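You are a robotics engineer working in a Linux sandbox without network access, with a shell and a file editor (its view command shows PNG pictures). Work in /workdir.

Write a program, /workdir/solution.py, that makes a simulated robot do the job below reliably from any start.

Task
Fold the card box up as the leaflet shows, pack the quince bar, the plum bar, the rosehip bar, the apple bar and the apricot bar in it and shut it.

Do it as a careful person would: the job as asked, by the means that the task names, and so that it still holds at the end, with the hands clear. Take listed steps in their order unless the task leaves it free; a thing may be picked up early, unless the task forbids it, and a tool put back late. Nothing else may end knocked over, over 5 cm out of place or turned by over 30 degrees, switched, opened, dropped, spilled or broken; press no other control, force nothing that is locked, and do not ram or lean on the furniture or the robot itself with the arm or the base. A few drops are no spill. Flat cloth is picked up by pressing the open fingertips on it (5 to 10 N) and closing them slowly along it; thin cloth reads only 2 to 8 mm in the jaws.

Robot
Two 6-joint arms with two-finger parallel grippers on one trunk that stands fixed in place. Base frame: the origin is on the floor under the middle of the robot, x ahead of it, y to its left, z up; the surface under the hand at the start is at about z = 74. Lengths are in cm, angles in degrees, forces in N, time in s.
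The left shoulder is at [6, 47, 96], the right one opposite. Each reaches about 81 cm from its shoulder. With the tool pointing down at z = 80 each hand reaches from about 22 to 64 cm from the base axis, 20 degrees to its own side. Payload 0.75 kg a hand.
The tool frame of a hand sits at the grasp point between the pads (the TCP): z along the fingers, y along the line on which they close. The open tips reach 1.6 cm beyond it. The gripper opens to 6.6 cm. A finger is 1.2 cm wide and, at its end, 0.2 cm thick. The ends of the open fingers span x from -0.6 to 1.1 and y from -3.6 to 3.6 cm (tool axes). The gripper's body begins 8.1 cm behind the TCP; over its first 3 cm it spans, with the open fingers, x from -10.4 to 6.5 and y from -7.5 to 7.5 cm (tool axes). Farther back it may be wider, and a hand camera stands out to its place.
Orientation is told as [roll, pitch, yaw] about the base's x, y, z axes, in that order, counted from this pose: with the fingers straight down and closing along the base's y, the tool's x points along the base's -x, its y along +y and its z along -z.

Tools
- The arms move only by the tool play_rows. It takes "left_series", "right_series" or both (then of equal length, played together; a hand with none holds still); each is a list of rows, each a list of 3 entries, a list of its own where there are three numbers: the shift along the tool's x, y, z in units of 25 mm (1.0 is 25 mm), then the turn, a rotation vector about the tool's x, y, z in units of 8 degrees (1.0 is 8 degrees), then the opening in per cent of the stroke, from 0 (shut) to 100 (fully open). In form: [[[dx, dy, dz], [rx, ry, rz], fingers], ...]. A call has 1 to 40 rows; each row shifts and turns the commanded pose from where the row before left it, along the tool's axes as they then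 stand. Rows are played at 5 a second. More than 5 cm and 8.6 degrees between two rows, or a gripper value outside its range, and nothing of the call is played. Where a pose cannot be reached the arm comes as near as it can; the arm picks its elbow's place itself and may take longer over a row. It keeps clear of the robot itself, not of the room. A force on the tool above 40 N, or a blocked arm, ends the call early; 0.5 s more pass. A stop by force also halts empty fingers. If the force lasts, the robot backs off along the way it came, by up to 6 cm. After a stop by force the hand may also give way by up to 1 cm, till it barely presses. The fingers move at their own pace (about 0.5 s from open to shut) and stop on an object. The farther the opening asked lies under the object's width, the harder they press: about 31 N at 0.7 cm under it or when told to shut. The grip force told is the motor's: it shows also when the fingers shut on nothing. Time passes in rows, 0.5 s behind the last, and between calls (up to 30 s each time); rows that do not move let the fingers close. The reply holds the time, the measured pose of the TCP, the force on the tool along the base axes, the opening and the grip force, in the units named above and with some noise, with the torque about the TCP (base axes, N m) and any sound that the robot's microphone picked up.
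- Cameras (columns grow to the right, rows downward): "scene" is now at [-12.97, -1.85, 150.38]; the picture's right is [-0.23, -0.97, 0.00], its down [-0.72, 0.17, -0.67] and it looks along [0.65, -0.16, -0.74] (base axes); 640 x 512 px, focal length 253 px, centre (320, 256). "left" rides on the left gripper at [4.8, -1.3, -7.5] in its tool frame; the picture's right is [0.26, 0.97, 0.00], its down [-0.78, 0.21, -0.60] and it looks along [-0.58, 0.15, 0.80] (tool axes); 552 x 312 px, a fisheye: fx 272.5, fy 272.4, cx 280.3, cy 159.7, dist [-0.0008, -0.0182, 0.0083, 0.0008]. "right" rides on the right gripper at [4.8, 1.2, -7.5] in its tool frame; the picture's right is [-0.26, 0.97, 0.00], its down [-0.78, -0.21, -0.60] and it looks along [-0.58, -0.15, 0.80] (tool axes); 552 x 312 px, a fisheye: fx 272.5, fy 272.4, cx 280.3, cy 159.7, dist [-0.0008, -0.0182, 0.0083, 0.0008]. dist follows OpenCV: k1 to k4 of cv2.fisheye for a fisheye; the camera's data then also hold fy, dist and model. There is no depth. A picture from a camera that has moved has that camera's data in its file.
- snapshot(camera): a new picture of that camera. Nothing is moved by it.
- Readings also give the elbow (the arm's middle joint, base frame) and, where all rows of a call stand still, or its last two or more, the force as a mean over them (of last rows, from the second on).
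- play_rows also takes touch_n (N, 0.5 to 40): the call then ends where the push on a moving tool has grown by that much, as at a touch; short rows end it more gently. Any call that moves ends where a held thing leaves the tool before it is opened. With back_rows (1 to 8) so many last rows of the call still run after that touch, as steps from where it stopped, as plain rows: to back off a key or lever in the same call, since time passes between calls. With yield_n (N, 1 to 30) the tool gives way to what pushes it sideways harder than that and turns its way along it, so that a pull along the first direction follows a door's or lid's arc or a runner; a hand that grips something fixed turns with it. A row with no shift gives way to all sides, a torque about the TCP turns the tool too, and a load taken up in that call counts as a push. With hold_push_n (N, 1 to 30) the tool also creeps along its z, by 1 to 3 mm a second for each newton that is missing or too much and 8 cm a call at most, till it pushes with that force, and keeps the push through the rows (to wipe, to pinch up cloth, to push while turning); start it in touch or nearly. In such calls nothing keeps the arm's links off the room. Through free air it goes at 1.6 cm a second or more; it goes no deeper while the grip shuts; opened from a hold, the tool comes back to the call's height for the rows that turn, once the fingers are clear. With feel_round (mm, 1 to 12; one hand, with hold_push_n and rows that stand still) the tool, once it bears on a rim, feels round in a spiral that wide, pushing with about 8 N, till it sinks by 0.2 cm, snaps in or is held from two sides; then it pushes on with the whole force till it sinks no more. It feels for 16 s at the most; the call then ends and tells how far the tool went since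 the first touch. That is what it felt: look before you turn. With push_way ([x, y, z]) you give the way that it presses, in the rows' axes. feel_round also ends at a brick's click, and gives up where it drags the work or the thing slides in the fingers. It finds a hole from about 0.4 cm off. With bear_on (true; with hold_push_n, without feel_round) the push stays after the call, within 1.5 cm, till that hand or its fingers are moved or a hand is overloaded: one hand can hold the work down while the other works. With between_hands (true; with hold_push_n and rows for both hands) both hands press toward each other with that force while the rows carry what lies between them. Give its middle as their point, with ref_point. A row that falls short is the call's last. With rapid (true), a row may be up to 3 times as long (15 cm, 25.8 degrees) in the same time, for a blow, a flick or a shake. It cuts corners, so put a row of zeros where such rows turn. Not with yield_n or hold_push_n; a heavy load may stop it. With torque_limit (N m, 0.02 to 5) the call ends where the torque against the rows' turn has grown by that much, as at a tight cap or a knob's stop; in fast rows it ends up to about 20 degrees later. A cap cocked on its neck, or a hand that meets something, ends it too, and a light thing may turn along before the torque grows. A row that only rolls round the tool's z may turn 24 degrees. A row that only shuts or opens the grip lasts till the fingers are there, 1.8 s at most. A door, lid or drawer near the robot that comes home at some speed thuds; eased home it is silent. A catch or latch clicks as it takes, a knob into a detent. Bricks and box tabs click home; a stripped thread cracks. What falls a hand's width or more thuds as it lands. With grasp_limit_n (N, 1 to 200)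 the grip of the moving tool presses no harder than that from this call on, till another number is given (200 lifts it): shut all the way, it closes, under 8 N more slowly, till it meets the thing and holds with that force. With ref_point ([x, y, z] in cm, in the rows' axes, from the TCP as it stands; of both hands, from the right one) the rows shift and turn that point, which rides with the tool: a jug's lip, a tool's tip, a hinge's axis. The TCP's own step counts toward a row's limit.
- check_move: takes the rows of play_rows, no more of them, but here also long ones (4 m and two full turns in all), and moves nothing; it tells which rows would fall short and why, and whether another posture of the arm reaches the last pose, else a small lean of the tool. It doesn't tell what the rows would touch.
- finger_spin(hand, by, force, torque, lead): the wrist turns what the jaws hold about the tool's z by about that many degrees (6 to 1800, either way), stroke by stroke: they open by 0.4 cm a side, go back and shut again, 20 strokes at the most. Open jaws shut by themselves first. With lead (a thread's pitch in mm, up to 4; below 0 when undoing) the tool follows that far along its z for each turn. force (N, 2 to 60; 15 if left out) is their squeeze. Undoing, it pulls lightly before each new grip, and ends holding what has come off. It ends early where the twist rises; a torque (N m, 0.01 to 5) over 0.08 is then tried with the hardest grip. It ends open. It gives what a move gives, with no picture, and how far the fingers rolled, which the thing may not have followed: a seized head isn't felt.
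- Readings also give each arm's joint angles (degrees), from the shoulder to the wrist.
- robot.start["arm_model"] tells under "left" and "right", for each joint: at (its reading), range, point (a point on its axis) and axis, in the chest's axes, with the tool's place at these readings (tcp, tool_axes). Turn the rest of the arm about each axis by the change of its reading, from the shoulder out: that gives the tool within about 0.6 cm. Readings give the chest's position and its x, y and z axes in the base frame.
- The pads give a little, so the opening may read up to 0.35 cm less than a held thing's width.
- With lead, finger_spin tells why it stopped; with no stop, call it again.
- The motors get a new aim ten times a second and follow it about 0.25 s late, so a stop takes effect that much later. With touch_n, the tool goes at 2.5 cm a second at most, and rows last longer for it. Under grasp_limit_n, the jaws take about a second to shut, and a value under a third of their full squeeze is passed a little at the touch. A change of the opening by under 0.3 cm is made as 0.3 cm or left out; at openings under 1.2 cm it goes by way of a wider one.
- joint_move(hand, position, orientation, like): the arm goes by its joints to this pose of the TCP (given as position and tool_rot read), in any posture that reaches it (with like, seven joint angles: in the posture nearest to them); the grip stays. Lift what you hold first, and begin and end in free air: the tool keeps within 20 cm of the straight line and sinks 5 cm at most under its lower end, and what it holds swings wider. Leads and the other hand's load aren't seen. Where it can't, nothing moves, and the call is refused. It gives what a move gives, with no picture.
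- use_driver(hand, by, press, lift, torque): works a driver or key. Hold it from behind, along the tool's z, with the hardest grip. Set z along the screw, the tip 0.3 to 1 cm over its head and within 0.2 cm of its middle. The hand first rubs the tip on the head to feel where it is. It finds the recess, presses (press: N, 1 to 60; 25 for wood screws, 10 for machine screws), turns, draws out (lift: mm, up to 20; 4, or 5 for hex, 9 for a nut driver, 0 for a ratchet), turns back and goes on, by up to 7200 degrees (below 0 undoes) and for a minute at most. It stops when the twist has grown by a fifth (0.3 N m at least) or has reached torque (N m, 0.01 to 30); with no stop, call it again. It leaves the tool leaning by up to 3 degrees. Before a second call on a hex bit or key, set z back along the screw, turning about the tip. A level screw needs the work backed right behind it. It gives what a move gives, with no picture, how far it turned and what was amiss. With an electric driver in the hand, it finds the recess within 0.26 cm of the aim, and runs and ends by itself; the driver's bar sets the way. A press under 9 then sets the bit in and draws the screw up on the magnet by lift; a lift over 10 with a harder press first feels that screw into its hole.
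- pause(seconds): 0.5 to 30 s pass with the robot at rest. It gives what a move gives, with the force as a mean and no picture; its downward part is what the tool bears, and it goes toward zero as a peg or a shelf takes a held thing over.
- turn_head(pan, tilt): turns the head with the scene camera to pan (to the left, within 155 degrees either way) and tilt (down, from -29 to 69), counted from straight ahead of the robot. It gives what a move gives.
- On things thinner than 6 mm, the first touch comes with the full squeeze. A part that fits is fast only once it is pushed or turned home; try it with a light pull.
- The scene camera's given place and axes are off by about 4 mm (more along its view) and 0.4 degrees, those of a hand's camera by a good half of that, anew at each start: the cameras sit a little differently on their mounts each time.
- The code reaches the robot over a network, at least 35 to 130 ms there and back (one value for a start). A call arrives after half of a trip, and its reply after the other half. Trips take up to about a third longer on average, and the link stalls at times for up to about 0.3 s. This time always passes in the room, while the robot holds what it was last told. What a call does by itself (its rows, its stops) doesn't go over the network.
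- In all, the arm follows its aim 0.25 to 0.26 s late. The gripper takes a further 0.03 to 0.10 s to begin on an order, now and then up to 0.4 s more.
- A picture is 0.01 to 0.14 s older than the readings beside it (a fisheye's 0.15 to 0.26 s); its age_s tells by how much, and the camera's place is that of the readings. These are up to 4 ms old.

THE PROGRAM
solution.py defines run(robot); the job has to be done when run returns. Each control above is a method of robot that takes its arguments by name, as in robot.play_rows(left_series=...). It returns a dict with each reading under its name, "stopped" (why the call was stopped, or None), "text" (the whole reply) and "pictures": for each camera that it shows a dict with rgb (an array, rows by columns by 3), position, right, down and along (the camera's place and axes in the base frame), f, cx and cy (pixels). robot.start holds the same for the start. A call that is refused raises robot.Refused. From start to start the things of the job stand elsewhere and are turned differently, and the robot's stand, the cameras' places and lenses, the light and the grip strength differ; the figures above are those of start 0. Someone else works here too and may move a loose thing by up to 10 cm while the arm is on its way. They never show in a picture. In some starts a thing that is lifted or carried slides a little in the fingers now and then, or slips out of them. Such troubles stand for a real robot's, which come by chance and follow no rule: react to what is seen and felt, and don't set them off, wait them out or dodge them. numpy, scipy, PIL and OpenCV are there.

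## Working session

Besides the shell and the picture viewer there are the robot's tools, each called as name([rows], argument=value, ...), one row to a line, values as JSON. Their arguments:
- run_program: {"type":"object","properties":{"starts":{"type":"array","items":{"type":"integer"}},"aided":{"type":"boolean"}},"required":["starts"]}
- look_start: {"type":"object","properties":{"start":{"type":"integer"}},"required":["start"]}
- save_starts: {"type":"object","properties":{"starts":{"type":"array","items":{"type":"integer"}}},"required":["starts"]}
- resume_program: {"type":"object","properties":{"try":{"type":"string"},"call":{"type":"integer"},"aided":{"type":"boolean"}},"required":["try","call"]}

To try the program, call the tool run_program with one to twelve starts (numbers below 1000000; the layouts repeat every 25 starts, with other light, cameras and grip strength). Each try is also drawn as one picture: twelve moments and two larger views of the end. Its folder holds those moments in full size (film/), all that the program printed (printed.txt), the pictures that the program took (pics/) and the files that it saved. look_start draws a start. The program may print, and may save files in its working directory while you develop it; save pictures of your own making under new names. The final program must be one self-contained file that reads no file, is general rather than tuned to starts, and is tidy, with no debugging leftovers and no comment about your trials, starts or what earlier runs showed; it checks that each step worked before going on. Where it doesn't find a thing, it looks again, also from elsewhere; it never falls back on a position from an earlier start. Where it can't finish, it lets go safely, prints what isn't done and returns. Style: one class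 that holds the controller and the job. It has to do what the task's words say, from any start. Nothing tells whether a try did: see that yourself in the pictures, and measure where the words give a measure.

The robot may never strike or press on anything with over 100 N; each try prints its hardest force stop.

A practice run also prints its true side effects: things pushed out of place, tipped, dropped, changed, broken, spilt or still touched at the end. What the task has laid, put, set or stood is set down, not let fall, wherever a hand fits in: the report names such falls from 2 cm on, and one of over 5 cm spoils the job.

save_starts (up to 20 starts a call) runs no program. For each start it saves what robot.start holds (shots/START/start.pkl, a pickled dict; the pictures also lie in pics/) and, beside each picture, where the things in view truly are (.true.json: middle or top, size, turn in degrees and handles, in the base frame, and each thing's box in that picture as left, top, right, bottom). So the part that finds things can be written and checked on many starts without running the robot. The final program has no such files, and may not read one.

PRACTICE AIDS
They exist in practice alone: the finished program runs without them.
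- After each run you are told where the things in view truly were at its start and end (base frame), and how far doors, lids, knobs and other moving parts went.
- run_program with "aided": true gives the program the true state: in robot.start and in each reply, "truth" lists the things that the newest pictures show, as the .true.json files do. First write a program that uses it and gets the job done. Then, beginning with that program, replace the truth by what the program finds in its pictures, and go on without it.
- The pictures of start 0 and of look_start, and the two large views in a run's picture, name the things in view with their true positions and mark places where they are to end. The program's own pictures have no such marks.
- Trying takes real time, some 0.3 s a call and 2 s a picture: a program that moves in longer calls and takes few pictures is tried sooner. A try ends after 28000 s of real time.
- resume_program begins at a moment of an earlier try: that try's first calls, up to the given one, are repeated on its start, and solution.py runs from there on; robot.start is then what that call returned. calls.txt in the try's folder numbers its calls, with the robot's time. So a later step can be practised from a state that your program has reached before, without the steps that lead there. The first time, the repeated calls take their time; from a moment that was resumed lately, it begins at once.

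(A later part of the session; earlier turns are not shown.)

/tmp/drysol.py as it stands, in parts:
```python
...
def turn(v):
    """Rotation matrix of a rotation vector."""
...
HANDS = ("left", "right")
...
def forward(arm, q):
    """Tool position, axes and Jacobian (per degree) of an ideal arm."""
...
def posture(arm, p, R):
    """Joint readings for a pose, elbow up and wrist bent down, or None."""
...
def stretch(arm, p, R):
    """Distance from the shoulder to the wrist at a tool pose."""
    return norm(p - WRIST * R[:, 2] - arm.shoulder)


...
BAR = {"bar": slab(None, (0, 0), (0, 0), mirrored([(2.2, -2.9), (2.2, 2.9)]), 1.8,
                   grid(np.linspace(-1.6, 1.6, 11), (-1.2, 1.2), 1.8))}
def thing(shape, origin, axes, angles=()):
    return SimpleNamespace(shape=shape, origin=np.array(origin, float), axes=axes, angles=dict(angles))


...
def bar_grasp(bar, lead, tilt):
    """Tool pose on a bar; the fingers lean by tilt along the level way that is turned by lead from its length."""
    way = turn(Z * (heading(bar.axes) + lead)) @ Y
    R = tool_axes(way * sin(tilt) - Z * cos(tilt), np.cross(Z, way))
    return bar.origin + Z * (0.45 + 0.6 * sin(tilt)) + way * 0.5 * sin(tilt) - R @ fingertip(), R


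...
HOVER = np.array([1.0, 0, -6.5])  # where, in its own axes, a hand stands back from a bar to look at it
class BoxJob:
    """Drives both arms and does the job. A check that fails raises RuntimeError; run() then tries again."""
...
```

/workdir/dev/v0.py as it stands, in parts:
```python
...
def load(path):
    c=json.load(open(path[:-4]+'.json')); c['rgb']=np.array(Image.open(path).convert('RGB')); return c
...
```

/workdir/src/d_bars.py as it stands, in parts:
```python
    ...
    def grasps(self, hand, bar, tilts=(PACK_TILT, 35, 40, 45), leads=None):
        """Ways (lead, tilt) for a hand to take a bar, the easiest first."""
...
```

run_program(starts=[422,409,413,414,418,400])

```text
start 422: the program ran to its end; ended at 248 s after 134 calls; force stops 0; side effects: none; picture: runs/085_start422/film.png
truly, at the start (base frame, cm): card box middle [35.5, -32.3, 74.1], turned -167.0 degrees; quince bar middle [28.3, 12.5, 74.9], turned -140.0 degrees; card box inside top [35.5, -32.5, 74.3], turned -167.0 degrees; plum bar middle [50.6, -7.3, 74.9], turned -82.0 degrees; rosehip bar middle [38.3, -3.8, 74.9], turned -166.0 degrees; apple bar middle [38.0, 11.4, 74.9], turned 152.0 degrees; apricot bar middle [51.3, 9.3, 74.9], turned -53.0 degrees; card box front wall middle [32.8, -20.9, 74.1], turned to -0.0 degrees (shut 90.0, open 0.0); card box wall top middle [32.2, -18.6, 74.1], turned to 0.0 degrees (shut 90.0, open 0.0); card box left front ear middle [43.7, -18.2, 74.1], turned to 0.0 degrees (shut 90.0, open 0.0); card box inner wall middle [31.7, -16.3, 74.1], turned to 0.0 degrees (shut 90.0, open 0.0); card box left side middle [46.4, -29.8, 74.1], turned to 0.0 degrees (shut 90.0, open 0.0); card box right front ear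 middle [21.9, -23.3, 74.1], turned to 0.0 degrees (shut 90.0, open 0.0); card box right side middle [24.5, -34.9, 74.1], turned to 0.0 degrees (shut 90.0, open 0.0); card box back wall middle [38.1, -43.7, 74.1], turned to -0.0 degrees (shut 90.0, open 0.0); card box left back ear middle [49.0, -41.1, 74.1], turned to 0.0 degrees (shut 90.0, open 0.0)
truly, at the end (base frame, cm): card box middle [35.5, -32.3, 74.1], turned -167.0 degrees; quince bar middle [34.2, 19.1, 74.9], turned -90.0 degrees; card box inside top [35.5, -32.5, 74.3], turned -167.0 degrees; plum bar middle [50.6, -7.3, 74.9], turned -82.0 degrees; rosehip bar middle [55.3, 18.0, 74.9], turned 180.0 degrees; apple bar middle [46.3, 17.3, 74.9], turned 0.0 degrees; apricot bar middle [42.3, 25.7, 74.9], turned 180.0 degrees; card box back wall middle [38.1, -43.7, 74.1], turned to -0.0 degrees (shut 90.0, open 0.0); card box right back ear middle [27.2, -46.2, 74.1], turned to 0.0 degrees (shut 90.0, open 0.0); card box right side middle [24.5, -34.9, 74.1], turned to 0.0 degrees (shut 90.0, open 0.0); card box lid middle [40.7, -54.7, 74.1], turned to 0.0 degrees (shut 90.0, open 0.0); card box right lid wing middle [30.8, -57.3, 74.1], turned to 0.0 degrees (shut 90.0, open 0.0); card box left back ear middle [49.0, -41.1, 74.1], turned to 0.0 degrees (shut 90.0, open 0.0); card box left side middle [46.4, -29.8, 74.1], turned to 0.0 degrees (shut 90.0, open 0.0); card box left lid wing middle [50.8, -52.6, 74.1], turned to 0.0 degrees (shut 90.0, open 0.0); card box front wall middle [32.8, -20.9, 74.1], turned to -0.0 degrees (shut 90.0, open 0.0)
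truly, parts that move: card box front wall turns from 90 (shut) to 0 (open) degrees: -0 at the start, -0 to -0 on the way, -0 at the end; card box wall top turns from 90 (shut) to 0 (open) degrees: 0 at the start, 0 to 0 on the way, 0 at the end; card box left front ear turns from 90 (shut) to 0 (open) degrees: 0 at the start, 0 to 0 on the way, 0 at the end; card box inner wall turns from 90 (shut) to 0 (open) degrees: 0 at the start, 0 to 0 on the way, 0 at the end; card box left side turns from 90 (shut) to 0 (open) degrees: 0 at the start, 0 to 0 on the way, 0 at the end; card box right front ear turns from 90 (shut) to 0 (open) degrees: 0 at the start, 0 to 0 on the way, 0 at the end; card box right side turns from 90 (shut) to 0 (open) degrees: 0 at the start, 0 to 0 on the way, 0 at the end; card box back wall turns from 90 (shut) to 0 (open) degrees: -0 at the start, -0 to -0 on the way, -0 at the end
Trouble with the step 'clear the work area': the left hand cannot reach [49.9 -6.2 76.2].
Trouble with the step 'clear the work area': the left hand cannot reach [49.8 -6.2 76.2].
Trouble with the step 'clear the work area': the left hand cannot reach [49.9 -6.2 76.2].
Trouble with the step 'clear the work area': the left hand cannot reach [49.9 -6.1 76.2].
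Trouble with the step 'clear the work area': the left hand cannot reach [49.9 -6.1 76.2].
Not done: clear the work area, fold the near side, fold the far side, fold the far front ear, fold the far back ear, fold the near front ear, fold the near back ear, lock the front wall, fold the near wing, fold the flap, crease the flap, fold the far wing, raise the lid, pack the bars, shut the box.

start 409: the program ran to its end; ended at 1054 s after 514 calls; force stops 0; side effects: none; picture: runs/085_start409/film.png
truly, at the start (base frame, cm): card box middle [46.3, -28.9, 74.1], turned 152.0 degrees; quince bar middle [47.1, -3.1, 74.9], turned -102.0 degrees; card box inside top [46.2, -29.1, 74.3], turned 152.0 degrees; plum bar middle [38.8, -6.6, 74.9], turned -37.0 degrees; rosehip bar middle [64.0, -7.9, 74.9], turned 79.0 degrees; apple bar middle [32.6, 15.4, 74.9], turned 150.0 degrees; apricot bar middle [62.0, 9.0, 74.9], turned 106.0 degrees; card box right side middle [36.5, -23.6, 74.1], turned to 0.0 degrees (shut 90.0, open 0.0); card box right front ear middle [42.2, -13.2, 74.1], turned to 0.0 degrees (shut 90.0, open 0.0); card box front wall middle [51.9, -18.6, 74.1], turned to -0.0 degrees (shut 90.0, open 0.0); card box right back ear middle [30.9, -33.9, 74.1], turned to 0.0 degrees (shut 90.0, open 0.0); card box wall top middle [53.1, -16.5, 74.1], turned to 0.0 degrees (shut 90.0, open 0.0); card box inner wall middle [54.2, -14.5, 74.1], turned to 0.0 degrees (shut 90.0, open 0.0); card box back wall middle [40.7, -39.3, 74.1], turned to -0.0 degrees (shut 90.0, open 0.0); card box left side middle [56.2, -34.3, 74.1], turned to 0.0 degrees (shut 90.0, open 0.0); card box left front ear middle [61.8, -23.8, 74.1], turned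 to 0.0 degrees (shut 90.0, open 0.0)
truly, at the end (base frame, cm): card box middle [36.1, -7.1, 74.1], turned 173.0 degrees; quince bar middle [40.8, -13.0, 75.2], turned 172.0 degrees; card box inside top [36.1, -7.3, 74.3], turned 173.0 degrees; plum bar middle [35.7, -8.1, 75.2], turned 172.0 degrees; rosehip bar middle [42.0, -4.6, 75.2], turned -13.0 degrees; card box back wall middle [34.9, -16.7, 76.2], turned to 90.4 degrees (shut 90.0, open 0.0); iron ring weight middle [37.0, 68.2, 75.3], turned -90.0 degrees; card box lid middle [36.0, -7.6, 77.9], turned to 91.9 degrees (shut 90.0, open 0.0); card box wall top middle [37.3, 2.2, 78.3], turned to 80.2 degrees (shut 90.0, open 0.0); card box right lid wing middle [27.4, -6.2, 76.3], turned to 87.3 degrees (shut 90.0, open 0.0); card box left side middle [45.2, -8.3, 76.2], turned to 89.2 degrees (shut 90.0, open 0.0); card box right side middle [27.0, -5.9, 76.2], turned to 89.2 degrees (shut 90.0, open 0.0); card box front wall middle [37.4, 2.5, 76.2], turned to 89.4 degrees (shut 90.0, open 0.0); card box inner wall middle [37.3, 1.8, 76.4], turned to 98.6 degrees (shut 90.0, open 0.0)
truly, parts that move: card box right side turns from 90 (shut) to 0 (open) degrees: 0 at the start, 0 to 147.6 on the way, 89.2 at the end; card box right front ear turns from 90 (shut) to 0 (open) degrees: 0 at the start, -27.5 to 152.5 on the way, 89.5 at the end; card box front wall turns from 90 (shut) to 0 (open) degrees: -0 at the start, -16.6 to 90.8 on the way, 89.4 at the end; card box right back ear turns from 90 (shut) to 0 (open) degrees: 0 at the start, -27.8 to 152.3 on the way, 89.7 at the end; card box wall top turns from 90 (shut) to 0 (open) degrees: 0 at the start, 0 to 98 on the way, 80.2 at the end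; card box inner wall turns from 90 (shut) to 0 (open) degrees: 0 at the start, 0 to 111.4 on the way, 98.6 at the end; card box back wall turns from 90 (shut) to 0 (open) degrees: -0 at the start, -2.6 to 90.6 on the way, 90.4 at the end; card box left side turns from 90 (shut) to 0 (open) degrees: 0 at the start, 0 to 145.4 on the way, 89.2 at the end
The box is folded, packed and shut.

start 413: the program ran to its end; ended at 992 s after 484 calls; force stops 0; side effects: none; picture: runs/085_start413/film.png
truly, at the start (base frame, cm): card box middle [39.9, -11.9, 74.1], turned -167.0 degrees; quince bar middle [30.2, 12.1, 74.9], turned -94.0 degrees; card box inside top [40.0, -12.1, 74.3], turned -167.0 degrees; plum bar middle [52.4, 24.4, 74.9], turned -158.0 degrees; rosehip bar middle [45.9, 14.6, 74.9], turned -54.0 degrees; apple bar middle [32.7, 23.2, 74.9], turned -172.0 degrees; apricot bar middle [59.1, -1.7, 74.9], turned -130.0 degrees; card box front wall middle [37.2, -0.5, 74.1], turned to -0.0 degrees (shut 90.0, open 0.0); card box wall top middle [36.7, 1.8, 74.1], turned to 0.0 degrees (shut 90.0, open 0.0); card box right front ear middle [26.3, -2.9, 74.1], turned to 0.0 degrees (shut 90.0, open 0.0); card box inner wall middle [36.1, 4.1, 74.1], turned to 0.0 degrees (shut 90.0, open 0.0); card box right side middle [29.0, -14.5, 74.1], turned to 0.0 degrees (shut 90.0, open 0.0); card box left front ear middle [48.1, 2.3, 74.1], turned to 0.0 degrees (shut 90.0, open 0.0); card box left side middle [50.8, -9.3, 74.1], turned to 0.0 degrees (shut 90.0, open 0.0); card box back wall middle [42.6, -23.3, 74.1], turned to -0.0 degrees (shut 90.0, open 0.0); card box right back ear middle [31.7, -25.8, 74.1], turned to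 0.0 degrees (shut 90.0, open 0.0)
truly, at the end (base frame, cm): card box inside top [35.7, -7.2, 74.3], turned 173.0 degrees; apricot bar middle [35.6, -7.3, 75.2], turned 173.0 degrees; card box back wall middle [34.6, -16.6, 76.2], turned to 90.4 degrees (shut 90.0, open 0.0); card box lid middle [35.7, -7.5, 77.9], turned to 91.8 degrees (shut 90.0, open 0.0); card box wall top middle [36.9, 2.3, 78.3], turned to 79.8 degrees (shut 90.0, open 0.0); card box left lid wing middle [44.4, -8.3, 76.3], turned to 87.3 degrees (shut 90.0, open 0.0); card box left side middle [44.9, -8.1, 76.2], turned to 89.2 degrees (shut 90.0, open 0.0); card box right lid wing middle [27.0, -6.2, 76.3], turned to 87.3 degrees (shut 90.0, open 0.0); card box inner wall middle [36.8, 1.9, 76.4], turned to 99.0 degrees (shut 90.0, open 0.0); card box right side middle [26.6, -5.9, 76.2], turned to 89.2 degrees (shut 90.0, open 0.0)
truly, parts that move: card box front wall turns from 90 (shut) to 0 (open) degrees: -0 at the start, -15.3 to 90.9 on the way, 89.4 at the end; card box wall top turns from 90 (shut) to 0 (open) degrees: 0 at the start, 0 to 97.8 on the way, 79.8 at the end; card box right front ear turns from 90 (shut) to 0 (open) degrees: 0 at the start, -27.8 to 149.7 on the way, 89.5 at the end; card box inner wall turns from 90 (shut) to 0 (open) degrees: 0 at the start, 0 to 112.4 on the way, 99 at the end; card box right side turns from 90 (shut) to 0 (open) degrees: 0 at the start, 0 to 147.7 on the way, 89.2 at the end; card box left front ear turns from 90 (shut) to 0 (open) degrees: 0 at the start, -19.3 to 152.1 on the way, 89.5 at the end; card box left side turns from 90 (shut) to 0 (open) degrees: 0 at the start, 0 to 144 on the way, 89.2 at the end; card box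 back wall turns from 90 (shut) to 0 (open) degrees: -0 at the start, -1.1 to 90.6 on the way, 90.4 at the end
The box is folded, packed and shut.

start 414: the program ran to its end; ended at 1017 s after 509 calls; force stops 0; side effects: none; picture: runs/085_start414/film.png
truly, at the start (base frame, cm): card box middle [51.1, -21.3, 74.1], turned 173.0 degrees; quince bar middle [34.6, 9.0, 74.9], turned -85.0 degrees; card box inside top [51.1, -21.4, 74.3], turned 173.0 degrees; plum bar middle [30.3, -6.6, 74.9], turned 31.0 degrees; rosehip bar middle [37.1, 1.9, 74.9], turned -95.0 degrees; apple bar middle [41.2, 20.5, 74.9], turned 74.0 degrees; apricot bar middle [46.0, 4.0, 74.9], turned 70.0 degrees; card box right side middle [40.0, -19.9, 74.1], turned to 0.0 degrees (shut 90.0, open 0.0); card box right front ear middle [41.4, -8.1, 74.1], turned to 0.0 degrees (shut 90.0, open 0.0); card box right back ear middle [38.6, -31.5, 74.1], turned to 0.0 degrees (shut 90.0, open 0.0); card box front wall middle [52.5, -9.6, 74.1], turned to -0.0 degrees (shut 90.0, open 0.0); card box wall top middle [52.8, -7.2, 74.1], turned to 0.0 degrees (shut 90.0, open 0.0); card box back wall middle [49.7, -32.9, 74.1], turned to -0.0 degrees (shut 90.0, open 0.0); card box inner wall middle [53.1, -4.9, 74.1], turned to 0.0 degrees (shut 90.0, open 0.0); card box right lid wing middle [38.2, -43.1, 74.1], turned to 0.0 degrees (shut 90.0, open 0.0); card box left side middle [62.3, -22.6, 74.1], turned to 0.0 degrees (shut 90.0, open 0.0)
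truly, at the end (base frame, cm): card box middle [35.9, -6.5, 74.1], turned 174.0 degrees; quince bar middle [30.0, -10.6, 75.2], turned -7.0 degrees; card box inside top [35.9, -6.7, 74.3], turned 174.0 degrees; plum bar middle [41.8, -3.9, 75.2], turned 167.0 degrees; rosehip bar middle [31.1, -1.9, 75.2], turned -4.0 degrees; apple bar middle [35.4, -6.6, 75.2], turned -7.0 degrees; apricot bar middle [40.8, -12.4, 75.2], turned -9.0 degrees; card box back wall middle [34.8, -16.1, 76.2], turned to 90.4 degrees (shut 90.0, open 0.0); card box right back ear middle [28.1, -15.0, 76.2], turned to 89.8 degrees (shut 90.0, open 0.0); card box left back ear middle [41.7, -16.5, 76.2], turned to 89.8 degrees (shut 90.0, open 0.0); card box lid middle [35.8, -7.0, 77.9], turned to 91.8 degrees (shut 90.0, open 0.0); card box wall top middle [36.9, 2.8, 78.3], turned to 80.9 degrees (shut 90.0, open 0.0); iron ring weight middle [32.0, 73.2, 75.3], turned -90.0 degrees; card box right lid wing middle [27.1, -5.8, 76.3], turned to 87.3 degrees (shut 90.0, open 0.0); card box left lid wing middle [44.6, -7.7, 76.3], turned to 87.3 degrees (shut 90.0, open 0.0); card box right side middle [26.8, -5.5, 76.2], turned to 89.2 degrees (shut 90.0, open 0.0)
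truly, parts that move: card box right side turns from 90 (shut) to 0 (open) degrees: 0 at the start, 0 to 146.8 on the way, 89.2 at the end; card box right front ear turns from 90 (shut) to 0 (open) degrees: 0 at the start, -28.9 to 152.2 on the way, 89.5 at the end; card box right back ear turns from 90 (shut) to 0 (open) degrees: 0 at the start, -28.9 to 152.4 on the way, 89.8 at the end; card box front wall turns from 90 (shut) to 0 (open) degrees: -0 at the start, -14.4 to 90.9 on the way, 89.4 at the end; card box wall top turns from 90 (shut) to 0 (open) degrees: 0 at the start, 0 to 97.1 on the way, 80.9 at the end; card box back wall turns from 90 (shut) to 0 (open) degrees: -0 at the start, -2.3 to 90.6 on the way, 90.4 at the end; card box inner wall turns from 90 (shut) to 0 (open) degrees: 0 at the start, 0 to 108.8 on the way, 98 at the end; card box right lid wing turns from 90 (shut) to 0 (open) degrees: 0 at the start, 0 to 125.8 on the way, 87.3 at the end
The box is folded, packed and shut.

start 418: the program ran to its end; ended at 1041 s after 499 calls; force stops 0; side effects: none; picture: runs/085_start418/film.png
truly, at the start (base frame, cm): card box middle [38.7, -26.9, 74.1], turned 152.0 degrees; quince bar middle [31.6, 13.6, 74.9], turned -121.0 degrees; card box inside top [38.6, -27.1, 74.3], turned 152.0 degrees; plum bar middle [43.0, 19.7, 74.9], turned -18.0 degrees; rosehip bar middle [33.9, -3.6, 74.9], turned 101.0 degrees; apple bar middle [41.7, 7.8, 74.9], turned 43.0 degrees; apricot bar middle [53.3, 1.8, 74.9], turned -10.0 degrees; card box right front ear middle [34.3, -11.2, 74.1], turned to 0.0 degrees (shut 90.0, open 0.0); card box right side middle [28.8, -21.7, 74.1], turned to 0.0 degrees (shut 90.0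, open 0.0); card box front wall middle [44.2, -16.5, 74.1], turned to -0.0 degrees (shut 90.0, open 0.0); card box wall top middle [45.3, -14.4, 74.1], turned to 0.0 degrees (shut 90.0, open 0.0); card box inner wall middle [46.4, -12.3, 74.1], turned to 0.0 degrees (shut 90.0, open 0.0); card box right back ear middle [23.4, -32.0, 74.1], turned to 0.0 degrees (shut 90.0, open 0.0); card box back wall middle [33.2, -37.3, 74.1], turned to -0.0 degrees (shut 90.0, open 0.0); card box left front ear middle [54.1, -21.6, 74.1], turned to 0.0 degrees (shut 90.0, open 0.0); card box left side middle [48.6, -32.1, 74.1], turned to 0.0 degrees (shut 90.0, open 0.0)
truly, at the end (base frame, cm): card box middle [36.5, -5.3, 74.1], turned 173.0 degrees; card box inside top [36.4, -5.5, 74.3], turned 173.0 degrees; plum bar middle [41.5, -11.5, 75.2], turned 169.0 degrees; apple bar middle [30.6, -9.6, 75.2], turned -6.0 degrees; apricot bar middle [36.5, -5.9, 75.2], turned -8.0 degrees; card box back wall middle [35.3, -14.9, 76.2], turned to 90.4 degrees (shut 90.0, open 0.0); card box right back ear middle [28.6, -13.8, 76.2], turned to 89.7 degrees (shut 90.0, open 0.0); card box left back ear middle [42.1, -15.4, 76.2], turned to 89.7 degrees (shut 90.0, open 0.0); card box wall top middle [37.6, 4.0, 78.3], turned to 81.0 degrees (shut 90.0, open 0.0); leaflet middle [69.2, -37.0, 87.3], turned -91.0 degrees; card box front wall middle [37.6, 4.3, 76.2], turned to 89.3 degrees (shut 90.0, open 0.0); card box inner wall middle [37.5, 3.6, 76.3], turned to 97.9 degrees (shut 90.0, open 0.0); card box lid middle [36.4, -5.8, 77.9], turned to 91.9 degrees (shut 90.0, open 0.0); iron ring weight middle [32.0, 73.2, 75.3], turned -90.0 degrees; card box lid flap middle [37.5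, 2.9, 75.9], turned to 101.8 degrees (shut 90.0, open 0.0); card box right lid wing middle [27.7, -4.5, 76.3], turned to 87.3 degrees (shut 90.0, open 0.0)
truly, parts that move: card box right front ear turns from 90 (shut) to 0 (open) degrees: 0 at the start, -28.1 to 151.2 on the way, 89.5 at the end; card box right side turns from 90 (shut) to 0 (open) degrees: 0 at the start, 0 to 148.2 on the way, 88.6 at the end; card box front wall turns from 90 (shut) to 0 (open) degrees: -0 at the start, -19.3 to 90.8 on the way, 89.3 at the end; card box wall top turns from 90 (shut) to 0 (open) degrees: 0 at the start, 0 to 97 on the way, 81 at the end; card box inner wall turns from 90 (shut) to 0 (open) degrees: 0 at the start, 0 to 109.2 on the way, 97.9 at the end; card box right back ear turns from 90 (shut) to 0 (open) degrees: 0 at the start, -28.8 to 152.8 on the way, 89.7 at the end; card box back wall turns from 90 (shut) to 0 (open) degrees: -0 at the start, -1.8 to 90.6 on the way, 90.4 at the end; card box left front ear turns from 90 (shut) to 0 (open) degrees: 0 at the start, -19 to 151.8 on the way, 89.5 at the end
The box is folded, packed and shut.

start 400: the program ran to its end; ended at 971 s after 472 calls; force stops 0; side effects: none; picture: runs/085_start400/film.png
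truly, at the start (base frame, cm): card box middle [47.4, -21.2, 74.1], turned 168.0 degrees; quince bar middle [35.8, 7.6, 74.9], turned 151.0 degrees; card box inside top [47.4, -21.4, 74.3], turned 168.0 degrees; plum bar middle [47.7, 9.8, 74.9], turned -104.0 degrees; rosehip bar middle [33.4, 19.8, 74.9], turned -144.0 degrees; apple bar middle [51.9, 27.9, 74.9], turned -105.0 degrees; apricot bar middle [38.4, 29.1, 74.9], turned 132.0 degrees; card box right front ear middle [38.9, -7.3, 74.1], turned to 0.0 degrees (shut 90.0, open 0.0); card box right side middle [36.4, -18.9, 74.1], turned to 0.0 degrees (shut 90.0, open 0.0); card box front wall middle [49.8, -9.7, 74.1], turned to -0.0 degrees (shut 90.0, open 0.0); card box wall top middle [50.3, -7.4, 74.1], turned to 0.0 degrees (shut 90.0, open 0.0); card box right back ear middle [34.1, -30.4, 74.1], turned to 0.0 degrees (shut 90.0, open 0.0); card box inner wall middle [50.7, -5.1, 74.1], turned to 0.0 degrees (shut 90.0, open 0.0); card box back wall middle [45.0, -32.7, 74.1], turned to -0.0 degrees (shut 90.0, open 0.0); card box left front ear middle [60.8, -11.9, 74.1], turned to 0.0 degrees (shut 90.0, open 0.0); card box left side middle [58.4, -23.5, 74.1], turned to 0.0 degrees (shut 90.0, open 0.0)
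truly, at the end (base frame, cm): card box middle [34.7, -6.5, 74.1], turned 174.0 degrees; quince bar middle [39.7, -12.7, 75.2], turned -13.0 degrees; card box inside top [34.6, -6.7, 74.3], turned 174.0 degrees; rosehip bar middle [34.4, -6.5, 75.2], turned 174.0 degrees; apricot bar middle [40.8, -3.8, 75.2], turned 164.0 degrees; card box back wall middle [33.6, -16.1, 76.2], turned to 90.3 degrees (shut 90.0, open 0.0); card box left back ear middle [40.4, -16.5, 76.2], turned to 89.7 degrees (shut 90.0, open 0.0); card box right back ear middle [26.8, -15.0, 76.2], turned to 89.7 degrees (shut 90.0, open 0.0); card box lid middle [34.6, -7.0, 77.9], turned to 91.9 degrees (shut 90.0, open 0.0); card box wall top middle [35.7, 2.8, 78.3], turned to 79.3 degrees (shut 90.0, open 0.0); card box left lid wing middle [43.4, -7.7, 76.3], turned to 87.3 degrees (shut 90.0, open 0.0); card box front wall middle [35.7, 3.1, 76.2], turned to 89.4 degrees (shut 90.0, open 0.0); card box right lid wing middle [25.9, -5.8, 76.3], turned to 87.3 degrees (shut 90.0, open 0.0); card box left side middle [43.8, -7.5, 76.2], turned to 89.2 degrees (shut 90.0, open 0.0); card box right side middle [25.5, -5.5, 76.2], turned to 89.2 degrees (shut 90.0, open 0.0); card box inner wall middle [35.7, 2.4, 76.4], turned to 99.6 degrees (shut 90.0, open 0.0)
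truly, parts that move: card box right front ear turns from 90 (shut) to 0 (open) degrees: 0 at the start, -25.4 to 151.7 on the way, 89.5 at the end; card box right side turns from 90 (shut) to 0 (open) degrees: 0 at the start, 0 to 146.7 on the way, 89.2 at the end; card box front wall turns from 90 (shut) to 0 (open) degrees: -0 at the start, -14.8 to 90.7 on the way, 89.4 at the end; card box wall top turns from 90 (shut) to 0 (open) degrees: 0 at the start, 0 to 96.4 on the way, 79.3 at the end; card box right back ear turns from 90 (shut) to 0 (open) degrees: 0 at the start, -25.8 to 152.5 on the way, 89.7 at the end; card box inner wall turns from 90 (shut) to 0 (open) degrees: 0 at the start, 0 to 110.7 on the way, 99.6 at the end; card box back wall turns from 90 (shut) to 0 (open) degrees: -0 at the start, -1.3 to 90.6 on the way, 90.3 at the end; card box left front ear turns from 90 (shut) to 0 (open) degrees: 0 at the start, -19.7 to 152.6 on the way, 89.5 at the end
The box is folded, packed and shut.
```

```bash
cd /workdir; ls runs/085_start422 runs/085_start422/pics | head -80; tail -32 runs/085_start422/calls.txt | cut -c1-200; cat dev/build.py
```

```text
runs/085_start422:
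calls.txt
film
film.png
pics
printed.txt
solution.py

runs/085_start422/pics:
000_left.json
000_left.png
000_right.json
000_right.png
000_scene.json
000_scene.png
006_scene.json
006_scene.png
009_left.json
009_left.png
013_left.json
013_left.png
017_left.json
017_left.png
020_left.json
020_left.png
025_left.json
025_left.png
029_left.json
029_left.png
034_left.json
034_left.png
039_right.json
039_right.png
043_right.json
043_right.png
047_right.json
047_right.png
050_right.json
050_right.png
054_right.json
054_right.png
058_right.json
058_right.png
062_right.json
062_right.png
065_scene.json
065_scene.png
066_scene.json
066_scene.png
070_left.json
070_left.png
081_scene.json
081_scene.png
084_left.json
084_left.png
096_scene.json
096_scene.png
099_left.json
099_left.png
110_scene.json
110_scene.png
113_left.json
113_left.png
124_scene.json
124_scene.png
127_left.json
127_left.png
132_scene.json
132_scene.png
135_left.json
135_left.png
140_scene.json
140_scene.png
143_left.json
143_left.png
148_scene.json
148_scene.png
151_left.json
151_left.png
156_scene.json
103 191.9 s snapshot
104 192.8 s play_rows
105 194.7 s play_rows
106 198.3 s play_rows
107 198.4 s snapshot
108 203.1 s play_rows
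109 204.3 s pause
110 204.5 s snapshot
111 205.4 s play_rows
112 207.2 s play_rows
113 210.8 s play_rows
114 210.9 s snapshot
115 215.6 s play_rows
116 216.8 s pause
117 216.9 s snapshot
118 217.8 s play_rows
119 219.6 s play_rows
120 223.3 s play_rows
121 223.4 s snapshot
122 228.1 s play_rows
123 229.3 s pause
124 229.4 s snapshot
125 230.3 s play_rows
126 232.2 s play_rows
127 235.8 s play_rows
128 235.9 s snapshot
129 240.6 s play_rows
130 241.8 s pause
131 241.9 s snapshot
132 242.8 s play_rows
133 244.7 s play_rows
134 248.3 s play_rows
"""build.py final | dev [last=N] [from=RUN:STEP] [v=1]"""
import sys,glob,pickle,base64
o=dict(a.split('=') for a in sys.argv[2:]); s=''.join(open(f).read() for f in sorted(glob.glob('/workdir/src/*.py')))
if sys.argv[1]=='dev':
    off,state,first=0,None,0
    if 'from' in o:
        run,first=o['from'].split(':'); first=int(first); d=sorted(glob.glob(f'/workdir/runs/{run}*'))[0]; off,state=pickle.load(open(d+'/log.pkl','rb'))['states'][first]; state=base64.b64encode(state).decode(); print('resume',d.split('/')[-1],off)
    first=int(o.get('first',first))
    s+=open('/workdir/dev/harness.py').read()+f"\nOFF={off}\nFIRST={first}\nLAST={o.get('last',99)}\nFAULT=[{o.get('fault','')}]\nSKIP=[{o.get('skip','')}]\nVERBOSE={o.get('v',0)}\nSTATE={state!r}\n"
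open('/workdir/solution.py','w').write(s)
```

View /workdir/runs/085_start422/film.png

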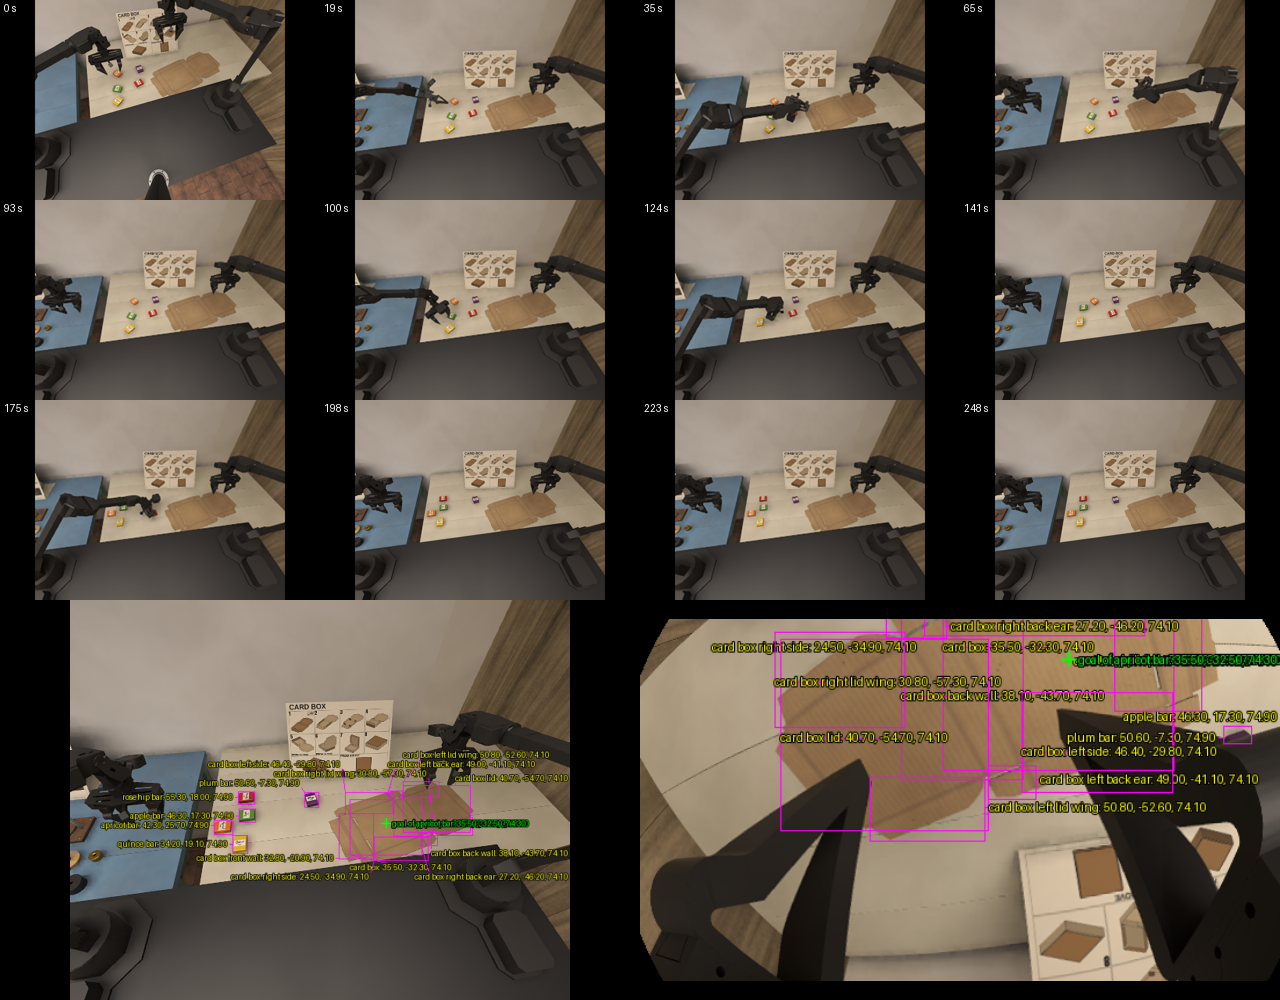

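```bash
cd /workdir; cp solution.py /tmp/solution_085.py; cp -r src /tmp/src_bak_085; cat dev/harness.py; python3 dev/build.py dev last=2
```

```text
# ---- dev harness
import os,sys,pickle,base64,time
np.set_printoptions(precision=2,suppress=True,linewidth=200)
NAME={'right side':'near side','left side':'far side','right front ear':'near front ear','left front ear':'far front ear','right back ear':'near back ear','left back ear':'far back ear','front wall':'front wall','wall top':'wall top','inner wall':'inner wall','back wall':'back wall','lid':'lid','right lid wing':'near wing','left lid wing':'far wing','lid flap':'flap'}
SHORT=dict(zip(NAME.values(),'R L RF LF RB LB F T I B Lid RW LW Fl'.split()))
def true_box(t):
    K={'card box left side':((9.15,0,.15),-Y),'card box right side':((-9.15,0,.15),Y),'card box front wall':((0,9.67,.15),X),'card box back wall':((0,-9.66,.15),-X)}
    a=[];b=[];da=[];db=[]
    if 'card box' in t: a.append((0,0,.15)); b.append(t['card box']['centre'])
    for k,(p,ax) in K.items():
        if k in t: a.append(p); b.append(t[k]['pivot']); da.append(ax*10); db.append(np.array(t[k]['axis'])*10)
    if len(a)<3: return None
    a=np.array(a);b=np.array(b); B=Rotation.align_vectors(np.vstack([b-b.mean(0),db]),np.vstack([a-a.mean(0),da]))[0].as_matrix(); O=b.mean(0)-B@a.mean(0); O[2]=max(O[2]+.02,74)
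    return thing(BOX,O,B)
class Log:
    def __init__(s,robot):
        s._r=robot; s.start=robot.start; s.Refused=robot.Refused; s.log=[('start',{}, {k:v for k,v in robot.start.items() if k!='pictures'})]; s.job=None
    def __getattr__(s,name):
        f=getattr(s._r,name)
        def g(**kw):
            r=f(**kw); s.log.append((name,kw,{k:v for k,v in r.items() if k!='pictures'})); s.job.after(name,kw,r); return r
        return g
KEEP=('arms','scene_errors','box','handle','bars','packed','clicks','gauge','A','TB')
class Dev(BoxJob):
    def __init__(s,robot):
        super().__init__(robot); robot.job=s; s.A={}; s.TB=None; s.gauge=None; s.states={}; s.out=open('all.txt','w'); s.seen=[]; s.folds=[]; s.track=[]; s.bars_true={}; s.worst=np.zeros(3)
    def make_arm(s,h): return None if STATE else super().make_arm(h)
    def n(s): return len(s.robot.log)-1+OFF
    def where(s):
        f=sys._getframe(1); o=[]
        while f:
            if f.f_code.co_name not in('run','g','after','play','move','fly','grip','shift','wait','look','look_round','<lambda>','wrapped','where','note') and f.f_code.co_filename==s.where.__code__.co_filename: o.append('%s:%d'%(f.f_code.co_name,f.f_lineno))
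            f=f.f_back
        return '<'.join(o[:2])
    def angles(s): return ' '.join('%s=%.0f'%(SHORT[k],s.A[k]) for k in SHORT if abs(s.A.get(k,0))>2)
    def note(s,*a): print('   ',*a,file=s.out,flush=True)
    def after(s,name,kw,r):
        t={x['name']:x for x in r.get('truth') or []}
        for k,v in NAME.items():
            if 'card box '+k in t: s.A[v]=t['card box '+k]['now']
        s.TB=true_box(t) or s.TB; s.bars_true.update({k[:-4]:x for k,x in t.items() if k.endswith(' bar')}); o=''
        if name=='snapshot': print(s.n(),s.where(),'snap',kw['camera'],file=s.out); return
        old,s.reply=s.reply,r
        for h in HANDS:
            if h+'_series' in kw or kw.get('hand')==h:
                p,R=s.pose(h); pa,Ra=s.aim(h); a=s.arms[h]; s.track.append((s.n(),h,s.where(),a.q,a.way,a.load,s.read_joints(h))); o+=' %s e%s F%s w%.1f/%.0f'%(h[0],np.round(p-pa,1),np.round(r[h+'_ft_force']).astype(int),s.width(h),r[h+'_finger_force'])
        s.reply=old
        ex=[l for l in r['text'].split('\n') if l and not l.startswith(('left_','chest','head','right_','clock','stops so far')) and 'joints allow' not in l]
        print(s.n(),s.where(),o,*(('box',np.round(s.TB.origin-74*Z,1),np.round(turn_of(s.TB.axes)).astype(int)) if s.TB else ()),s.angles(),*ex,file=s.out,flush=True)
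    def off(s,it):
        D,t=s.gauge; return np.r_[s.TB.axes.T@(D@it.origin+t-s.TB.origin),turn_of(s.TB.axes.T@D@it.axes)]
    def see_fold(s,n):
        a=super().see_fold(n); s.note('fold',n,'seen %.0f true %.0f'%(a,s.A.get(n,0))); s.folds.append('%s%.0f/%.0f'%(SHORT[n],a,s.A.get(n,0))); return a
    def see_box(s,*a):
        v=super().see_box(*a); s.seen.append((s.n(),'box',pickle.dumps((s.box.origin,s.box.axes,s.box.angles,s.scene_errors))))
        if s.TB:
            if s.gauge is None: D=turn(Z*heading(s.TB.axes@s.box.axes.T)); s.gauge=D,(s.TB.origin-D@s.box.origin)*(1,1,0)
            d=s.off(s.box)[[0,1,5]]; s.note('seen off',d); s.worst=np.maximum(s.worst,abs(d))
        return v
    def see_tipped(s,e):
        it=super().see_tipped(e)
        if s.TB: s.note('tipped: expected off',s.off(e),'seen off',s.off(it),len(it.matched))
        return it
    def play(s,*a,**k):
        if FAULT and s.n()>=FAULT[0]: FAULT.pop(0); raise RuntimeError('injected')
        return super().play(*a,**k)
    def check(s,good,trouble):
        if not good: s.note('CHECK',trouble); print(s.n(),end=' ')
        super().check(good,trouble)
    def steps(s):
        def wrap(k,text,f):
            def wrapped():
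                s.states[k+100*s.retrying]=(s.n(),pickle.dumps({a:getattr(s,a) for a in KEEP if hasattr(s,a)}))
                print('==',k,text,file=s.out); f()
                if k==0: s.note({h:a.errors for h,a in s.arms.items()},s.scene_errors)
                if VERBOSE: print(k,text,s.n(),s.angles())
            return text,wrapped
        return [wrap(k,*x) for k,x in enumerate(super().steps()) if k not in SKIP][FIRST:LAST]
def run(robot):
    robot=Log(robot); j=(DryJob if 'DryJob' in globals() else Dev)(robot); t0=time.time()
    if STATE:
        vars(j).update(pickle.loads(base64.b64decode(STATE))); j.box.shape=BOX; j.packed=list(j.packed.values()) if isinstance(j.packed,dict) else j.packed; [vars(a).setdefault('effort',1.) for a in j.arms.values()]
    try: j.run()
    finally:
        print('end',j.n(),j.angles(),'|',*j.folds,'worst sight',j.worst,'%.0fs'%(time.time()-t0)); pickle.dump(dict(off=OFF,log=robot.log,states=j.states,seen=j.seen,track=j.track),open('log.pkl','wb'))
```

run_program(starts=[422], aided=true)

```text
start 422: the program ran to its end; ended at 211 s after 112 calls; force stops 0; side effects: none; picture: runs/086_start422/film.png
truly, at the start (base frame, cm): card box middle [35.5, -32.3, 74.1], turned -167.0 degrees; quince bar middle [28.3, 12.5, 74.9], turned -140.0 degrees; card box inside top [35.5, -32.5, 74.3], turned -167.0 degrees; plum bar middle [50.6, -7.3, 74.9], turned -82.0 degrees; rosehip bar middle [38.3, -3.8, 74.9], turned -166.0 degrees; apple bar middle [38.0, 11.4, 74.9], turned 152.0 degrees; apricot bar middle [51.3, 9.3, 74.9], turned -53.0 degrees; card box front wall middle [32.8, -20.9, 74.1], turned to -0.0 degrees (shut 90.0, open 0.0); card box wall top middle [32.2, -18.6, 74.1],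 turned to 0.0 degrees (shut 90.0, open 0.0); card box left front ear middle [43.7, -18.2, 74.1], turned to 0.0 degrees (shut 90.0, open 0.0); card box inner wall middle [31.7, -16.3, 74.1], turned to 0.0 degrees (shut 90.0, open 0.0); card box left side middle [46.4, -29.8, 74.1], turned to 0.0 degrees (shut 90.0, open 0.0); card box right front ear middle [21.9, -23.3, 74.1], turned to 0.0 degrees (shut 90.0, open 0.0); card box right side middle [24.5, -34.9, 74.1], turned to 0.0 degrees (shut 90.0, open 0.0); card box back wall middle [38.1, -43.7, 74.1], turned to -0.0 degrees (shut 90.0, open 0.0); card box left back ear middle [49.0, -41.1, 74.1], turned to 0.0 degrees (shut 90.0, open 0.0)
truly, at the end (base frame, cm): card box middle [35.5, -32.3, 74.1], turned -167.0 degrees; quince bar middle [34.3, 19.1, 74.9], turned -90.0 degrees; card box inside top [35.5, -32.5, 74.3], turned -167.0 degrees; plum bar middle [51.7, 26.0, 74.9], turned -95.0 degrees; rosehip bar middle [55.4, 17.9, 74.9], turned 180.0 degrees; apple bar middle [46.4, 17.3, 74.9], turned 0.0 degrees; apricot bar middle [42.4, 25.7, 74.9], turned 180.0 degrees; card box back wall middle [38.1, -43.7, 74.1], turned to -0.0 degrees (shut 90.0, open 0.0); card box right back ear middle [27.2, -46.2, 74.1], turned to 0.0 degrees (shut 90.0, open 0.0); card box right side middle [24.5, -34.9, 74.1], turned to 0.0 degrees (shut 90.0, open 0.0); card box lid middle [40.7, -54.7, 74.1], turned to 0.0 degrees (shut 90.0, open 0.0); card box right lid wing middle [30.8, -57.3, 74.1], turned to 0.0 degrees (shut 90.0, open 0.0); card box left back ear middle [49.0, -41.1, 74.1], turned to 0.0 degrees (shut 90.0, open 0.0); card box left side middle [46.4, -29.8, 74.1], turned to 0.0 degrees (shut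 90.0, open 0.0); card box left lid wing middle [50.8, -52.6, 74.1], turned to 0.0 degrees (shut 90.0, open 0.0); card box front wall middle [32.8, -20.9, 74.1], turned to -0.0 degrees (shut 90.0, open 0.0)
truly, parts that move: card box front wall turns from 90 (shut) to 0 (open) degrees: -0 at the start, -0 to -0 on the way, -0 at the end; card box wall top turns from 90 (shut) to 0 (open) degrees: 0 at the start, 0 to 0 on the way, 0 at the end; card box left front ear turns from 90 (shut) to 0 (open) degrees: 0 at the start, 0 to 0 on the way, 0 at the end; card box inner wall turns from 90 (shut) to 0 (open) degrees: 0 at the start, 0 to 0 on the way, 0 at the end; card box left side turns from 90 (shut) to 0 (open) degrees: 0 at the start, 0 to 0 on the way, 0 at the end; card box right front ear turns from 90 (shut) to 0 (open) degrees: 0 at the start, 0 to 0 on the way, 0 at the end; card box right side turns from 90 (shut) to 0 (open) degrees: 0 at the start, 0 to 0 on the way, 0 at the end; card box back wall turns from 90 (shut) to 0 (open) degrees: -0 at the start, -0 to -0 on the way, -0 at the end
The box is folded, packed and shut.
end 112  | worst sight [0.   0.01 0.01] 259s
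```

```bash
cd /workdir; cat > /tmp/r22.py <<'E'
import sys,pickle,glob
exec(''.join(open(f).read() for f in sorted(glob.glob('/workdir/src/*.py'))))
np.set_printoptions(precision=1,suppress=True,linewidth=200)
L=pickle.load(open('/workdir/runs/086_start422/log.pkl','rb')); st=pickle.loads(L['states'][1][1])
J=BoxJob.__new__(BoxJob); vars(J).update(st); J.bars=[]
for h,a in J.arms.items(): print(h,a.errors,a.limits.T)
for yaw in (-82,98):
  bar=thing(BAR,(50.6,-7.3,74),turn(Z*yaw))
  for h in HANDS:
    a=J.arms[h]
    for lead,tilt in list(J.grasps(h,bar))[:4]:
        p,R=bar_grasp(bar,lead,tilt)
        print(h,lead,tilt,p,[(round(stretch(a,p+by,R),1),posture(a,p+by,R)) for by in (0*Z,R@HOVER)])
a=J.arms['left']
for q3 in range(60,181,10):
    q=a.q0.copy(); q[2]=q3; p,R,_=forward(a,q); print(q3,round(stretch(a,p,R),1),end='; ')
E
python3 /tmp/r22.py
```

```text
left [-0.8 -0.2  0.3  2.7  0.5 -0.8 -0.   0.4  0.3 -0.1 -0.2 -0.  -0.4  1.   0.1 -0.3  0.1  0.1] [[-175. -104.    2. -175. -105. -175.]
 [ 175.   70.  178.  175.  126.  175.]]
right [ 0.3 -0.3 -0.4 -0.8  0.7 -0.2 -0.2  0.2  0.1 -0.   0.  -0.  -0.6  0.8  0.1 -0.1  0.5  0. ] [[-175. -104.    2. -175. -105. -175.]
 [ 175.   70.  178.  175.  126.  175.]]
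right 0 25 [50.4 -7.3 76.3] [(52.7, array([ 45.5,  51. ,  71.3, -23.2,  39.6,  54. ])), (50.1, array([ 48.1,  40.1,  80.9, -23.6,  41.7,  56.3]))]
right 0 35 [50.2 -7.4 76.2] [(50.4, array([ 47.7,  48.9,  79.9, -44.6,  30.9,  75.4])), (46.9, array([ 51.3,  38. ,  90.9, -45.5,  32.9,  79.2]))]
right 0 40 [50.1 -7.4 76.2] [(49.4, array([ 48.8,  48.6,  83.2, -58.6,  29. ,  89.6])), (45.6, array([ 53. ,  37.9,  94.8, -59.7,  31.3,  94.1]))]
right 0 45 [50.  -7.4 76.2] [(48.5, array([ 49.9,  48.7,  86.1, -73.3,  29.1, 104.5])), (44.5, array([ 54.5,  38.5,  98. , -74.1,  31.9, 109.4]))]
right 180 25 [50.4 -7.3 76.3] [(52.7, array([ 45.5,  51. ,  71.3, -23.2,  39.6,  54. ])), (50.1, array([ 48.1,  40.1,  80.9, -23.6,  41.7,  56.3]))]
right 180 35 [50.2 -7.4 76.2] [(50.4, array([ 47.7,  48.9,  79.9, -44.6,  30.9,  75.4])), (46.9, array([ 51.3,  38. ,  90.9, -45.5,  32.9,  79.2]))]
right 180 40 [50.1 -7.4 76.2] [(49.4, array([ 48.8,  48.6,  83.2, -58.6,  29. ,  89.6])), (45.6, array([ 53. ,  37.9,  94.8, -59.7,  31.3,  94.1]))]
right 180 45 [50.  -7.4 76.2] [(48.5, array([ 49.9,  48.7,  86.1, -73.3,  29.1, 104.5])), (44.5, array([ 54.5,  38.5,  98. , -74.1,  31.9, 109.4]))]
60 55.2; 70 52.8; 80 50.0; 90 46.8; 100 43.3; 110 39.5; 120 35.3; 130 30.9; 140 26.2; 150 21.4; 160 16.3; 170 11.2; 180 6.0; 
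```

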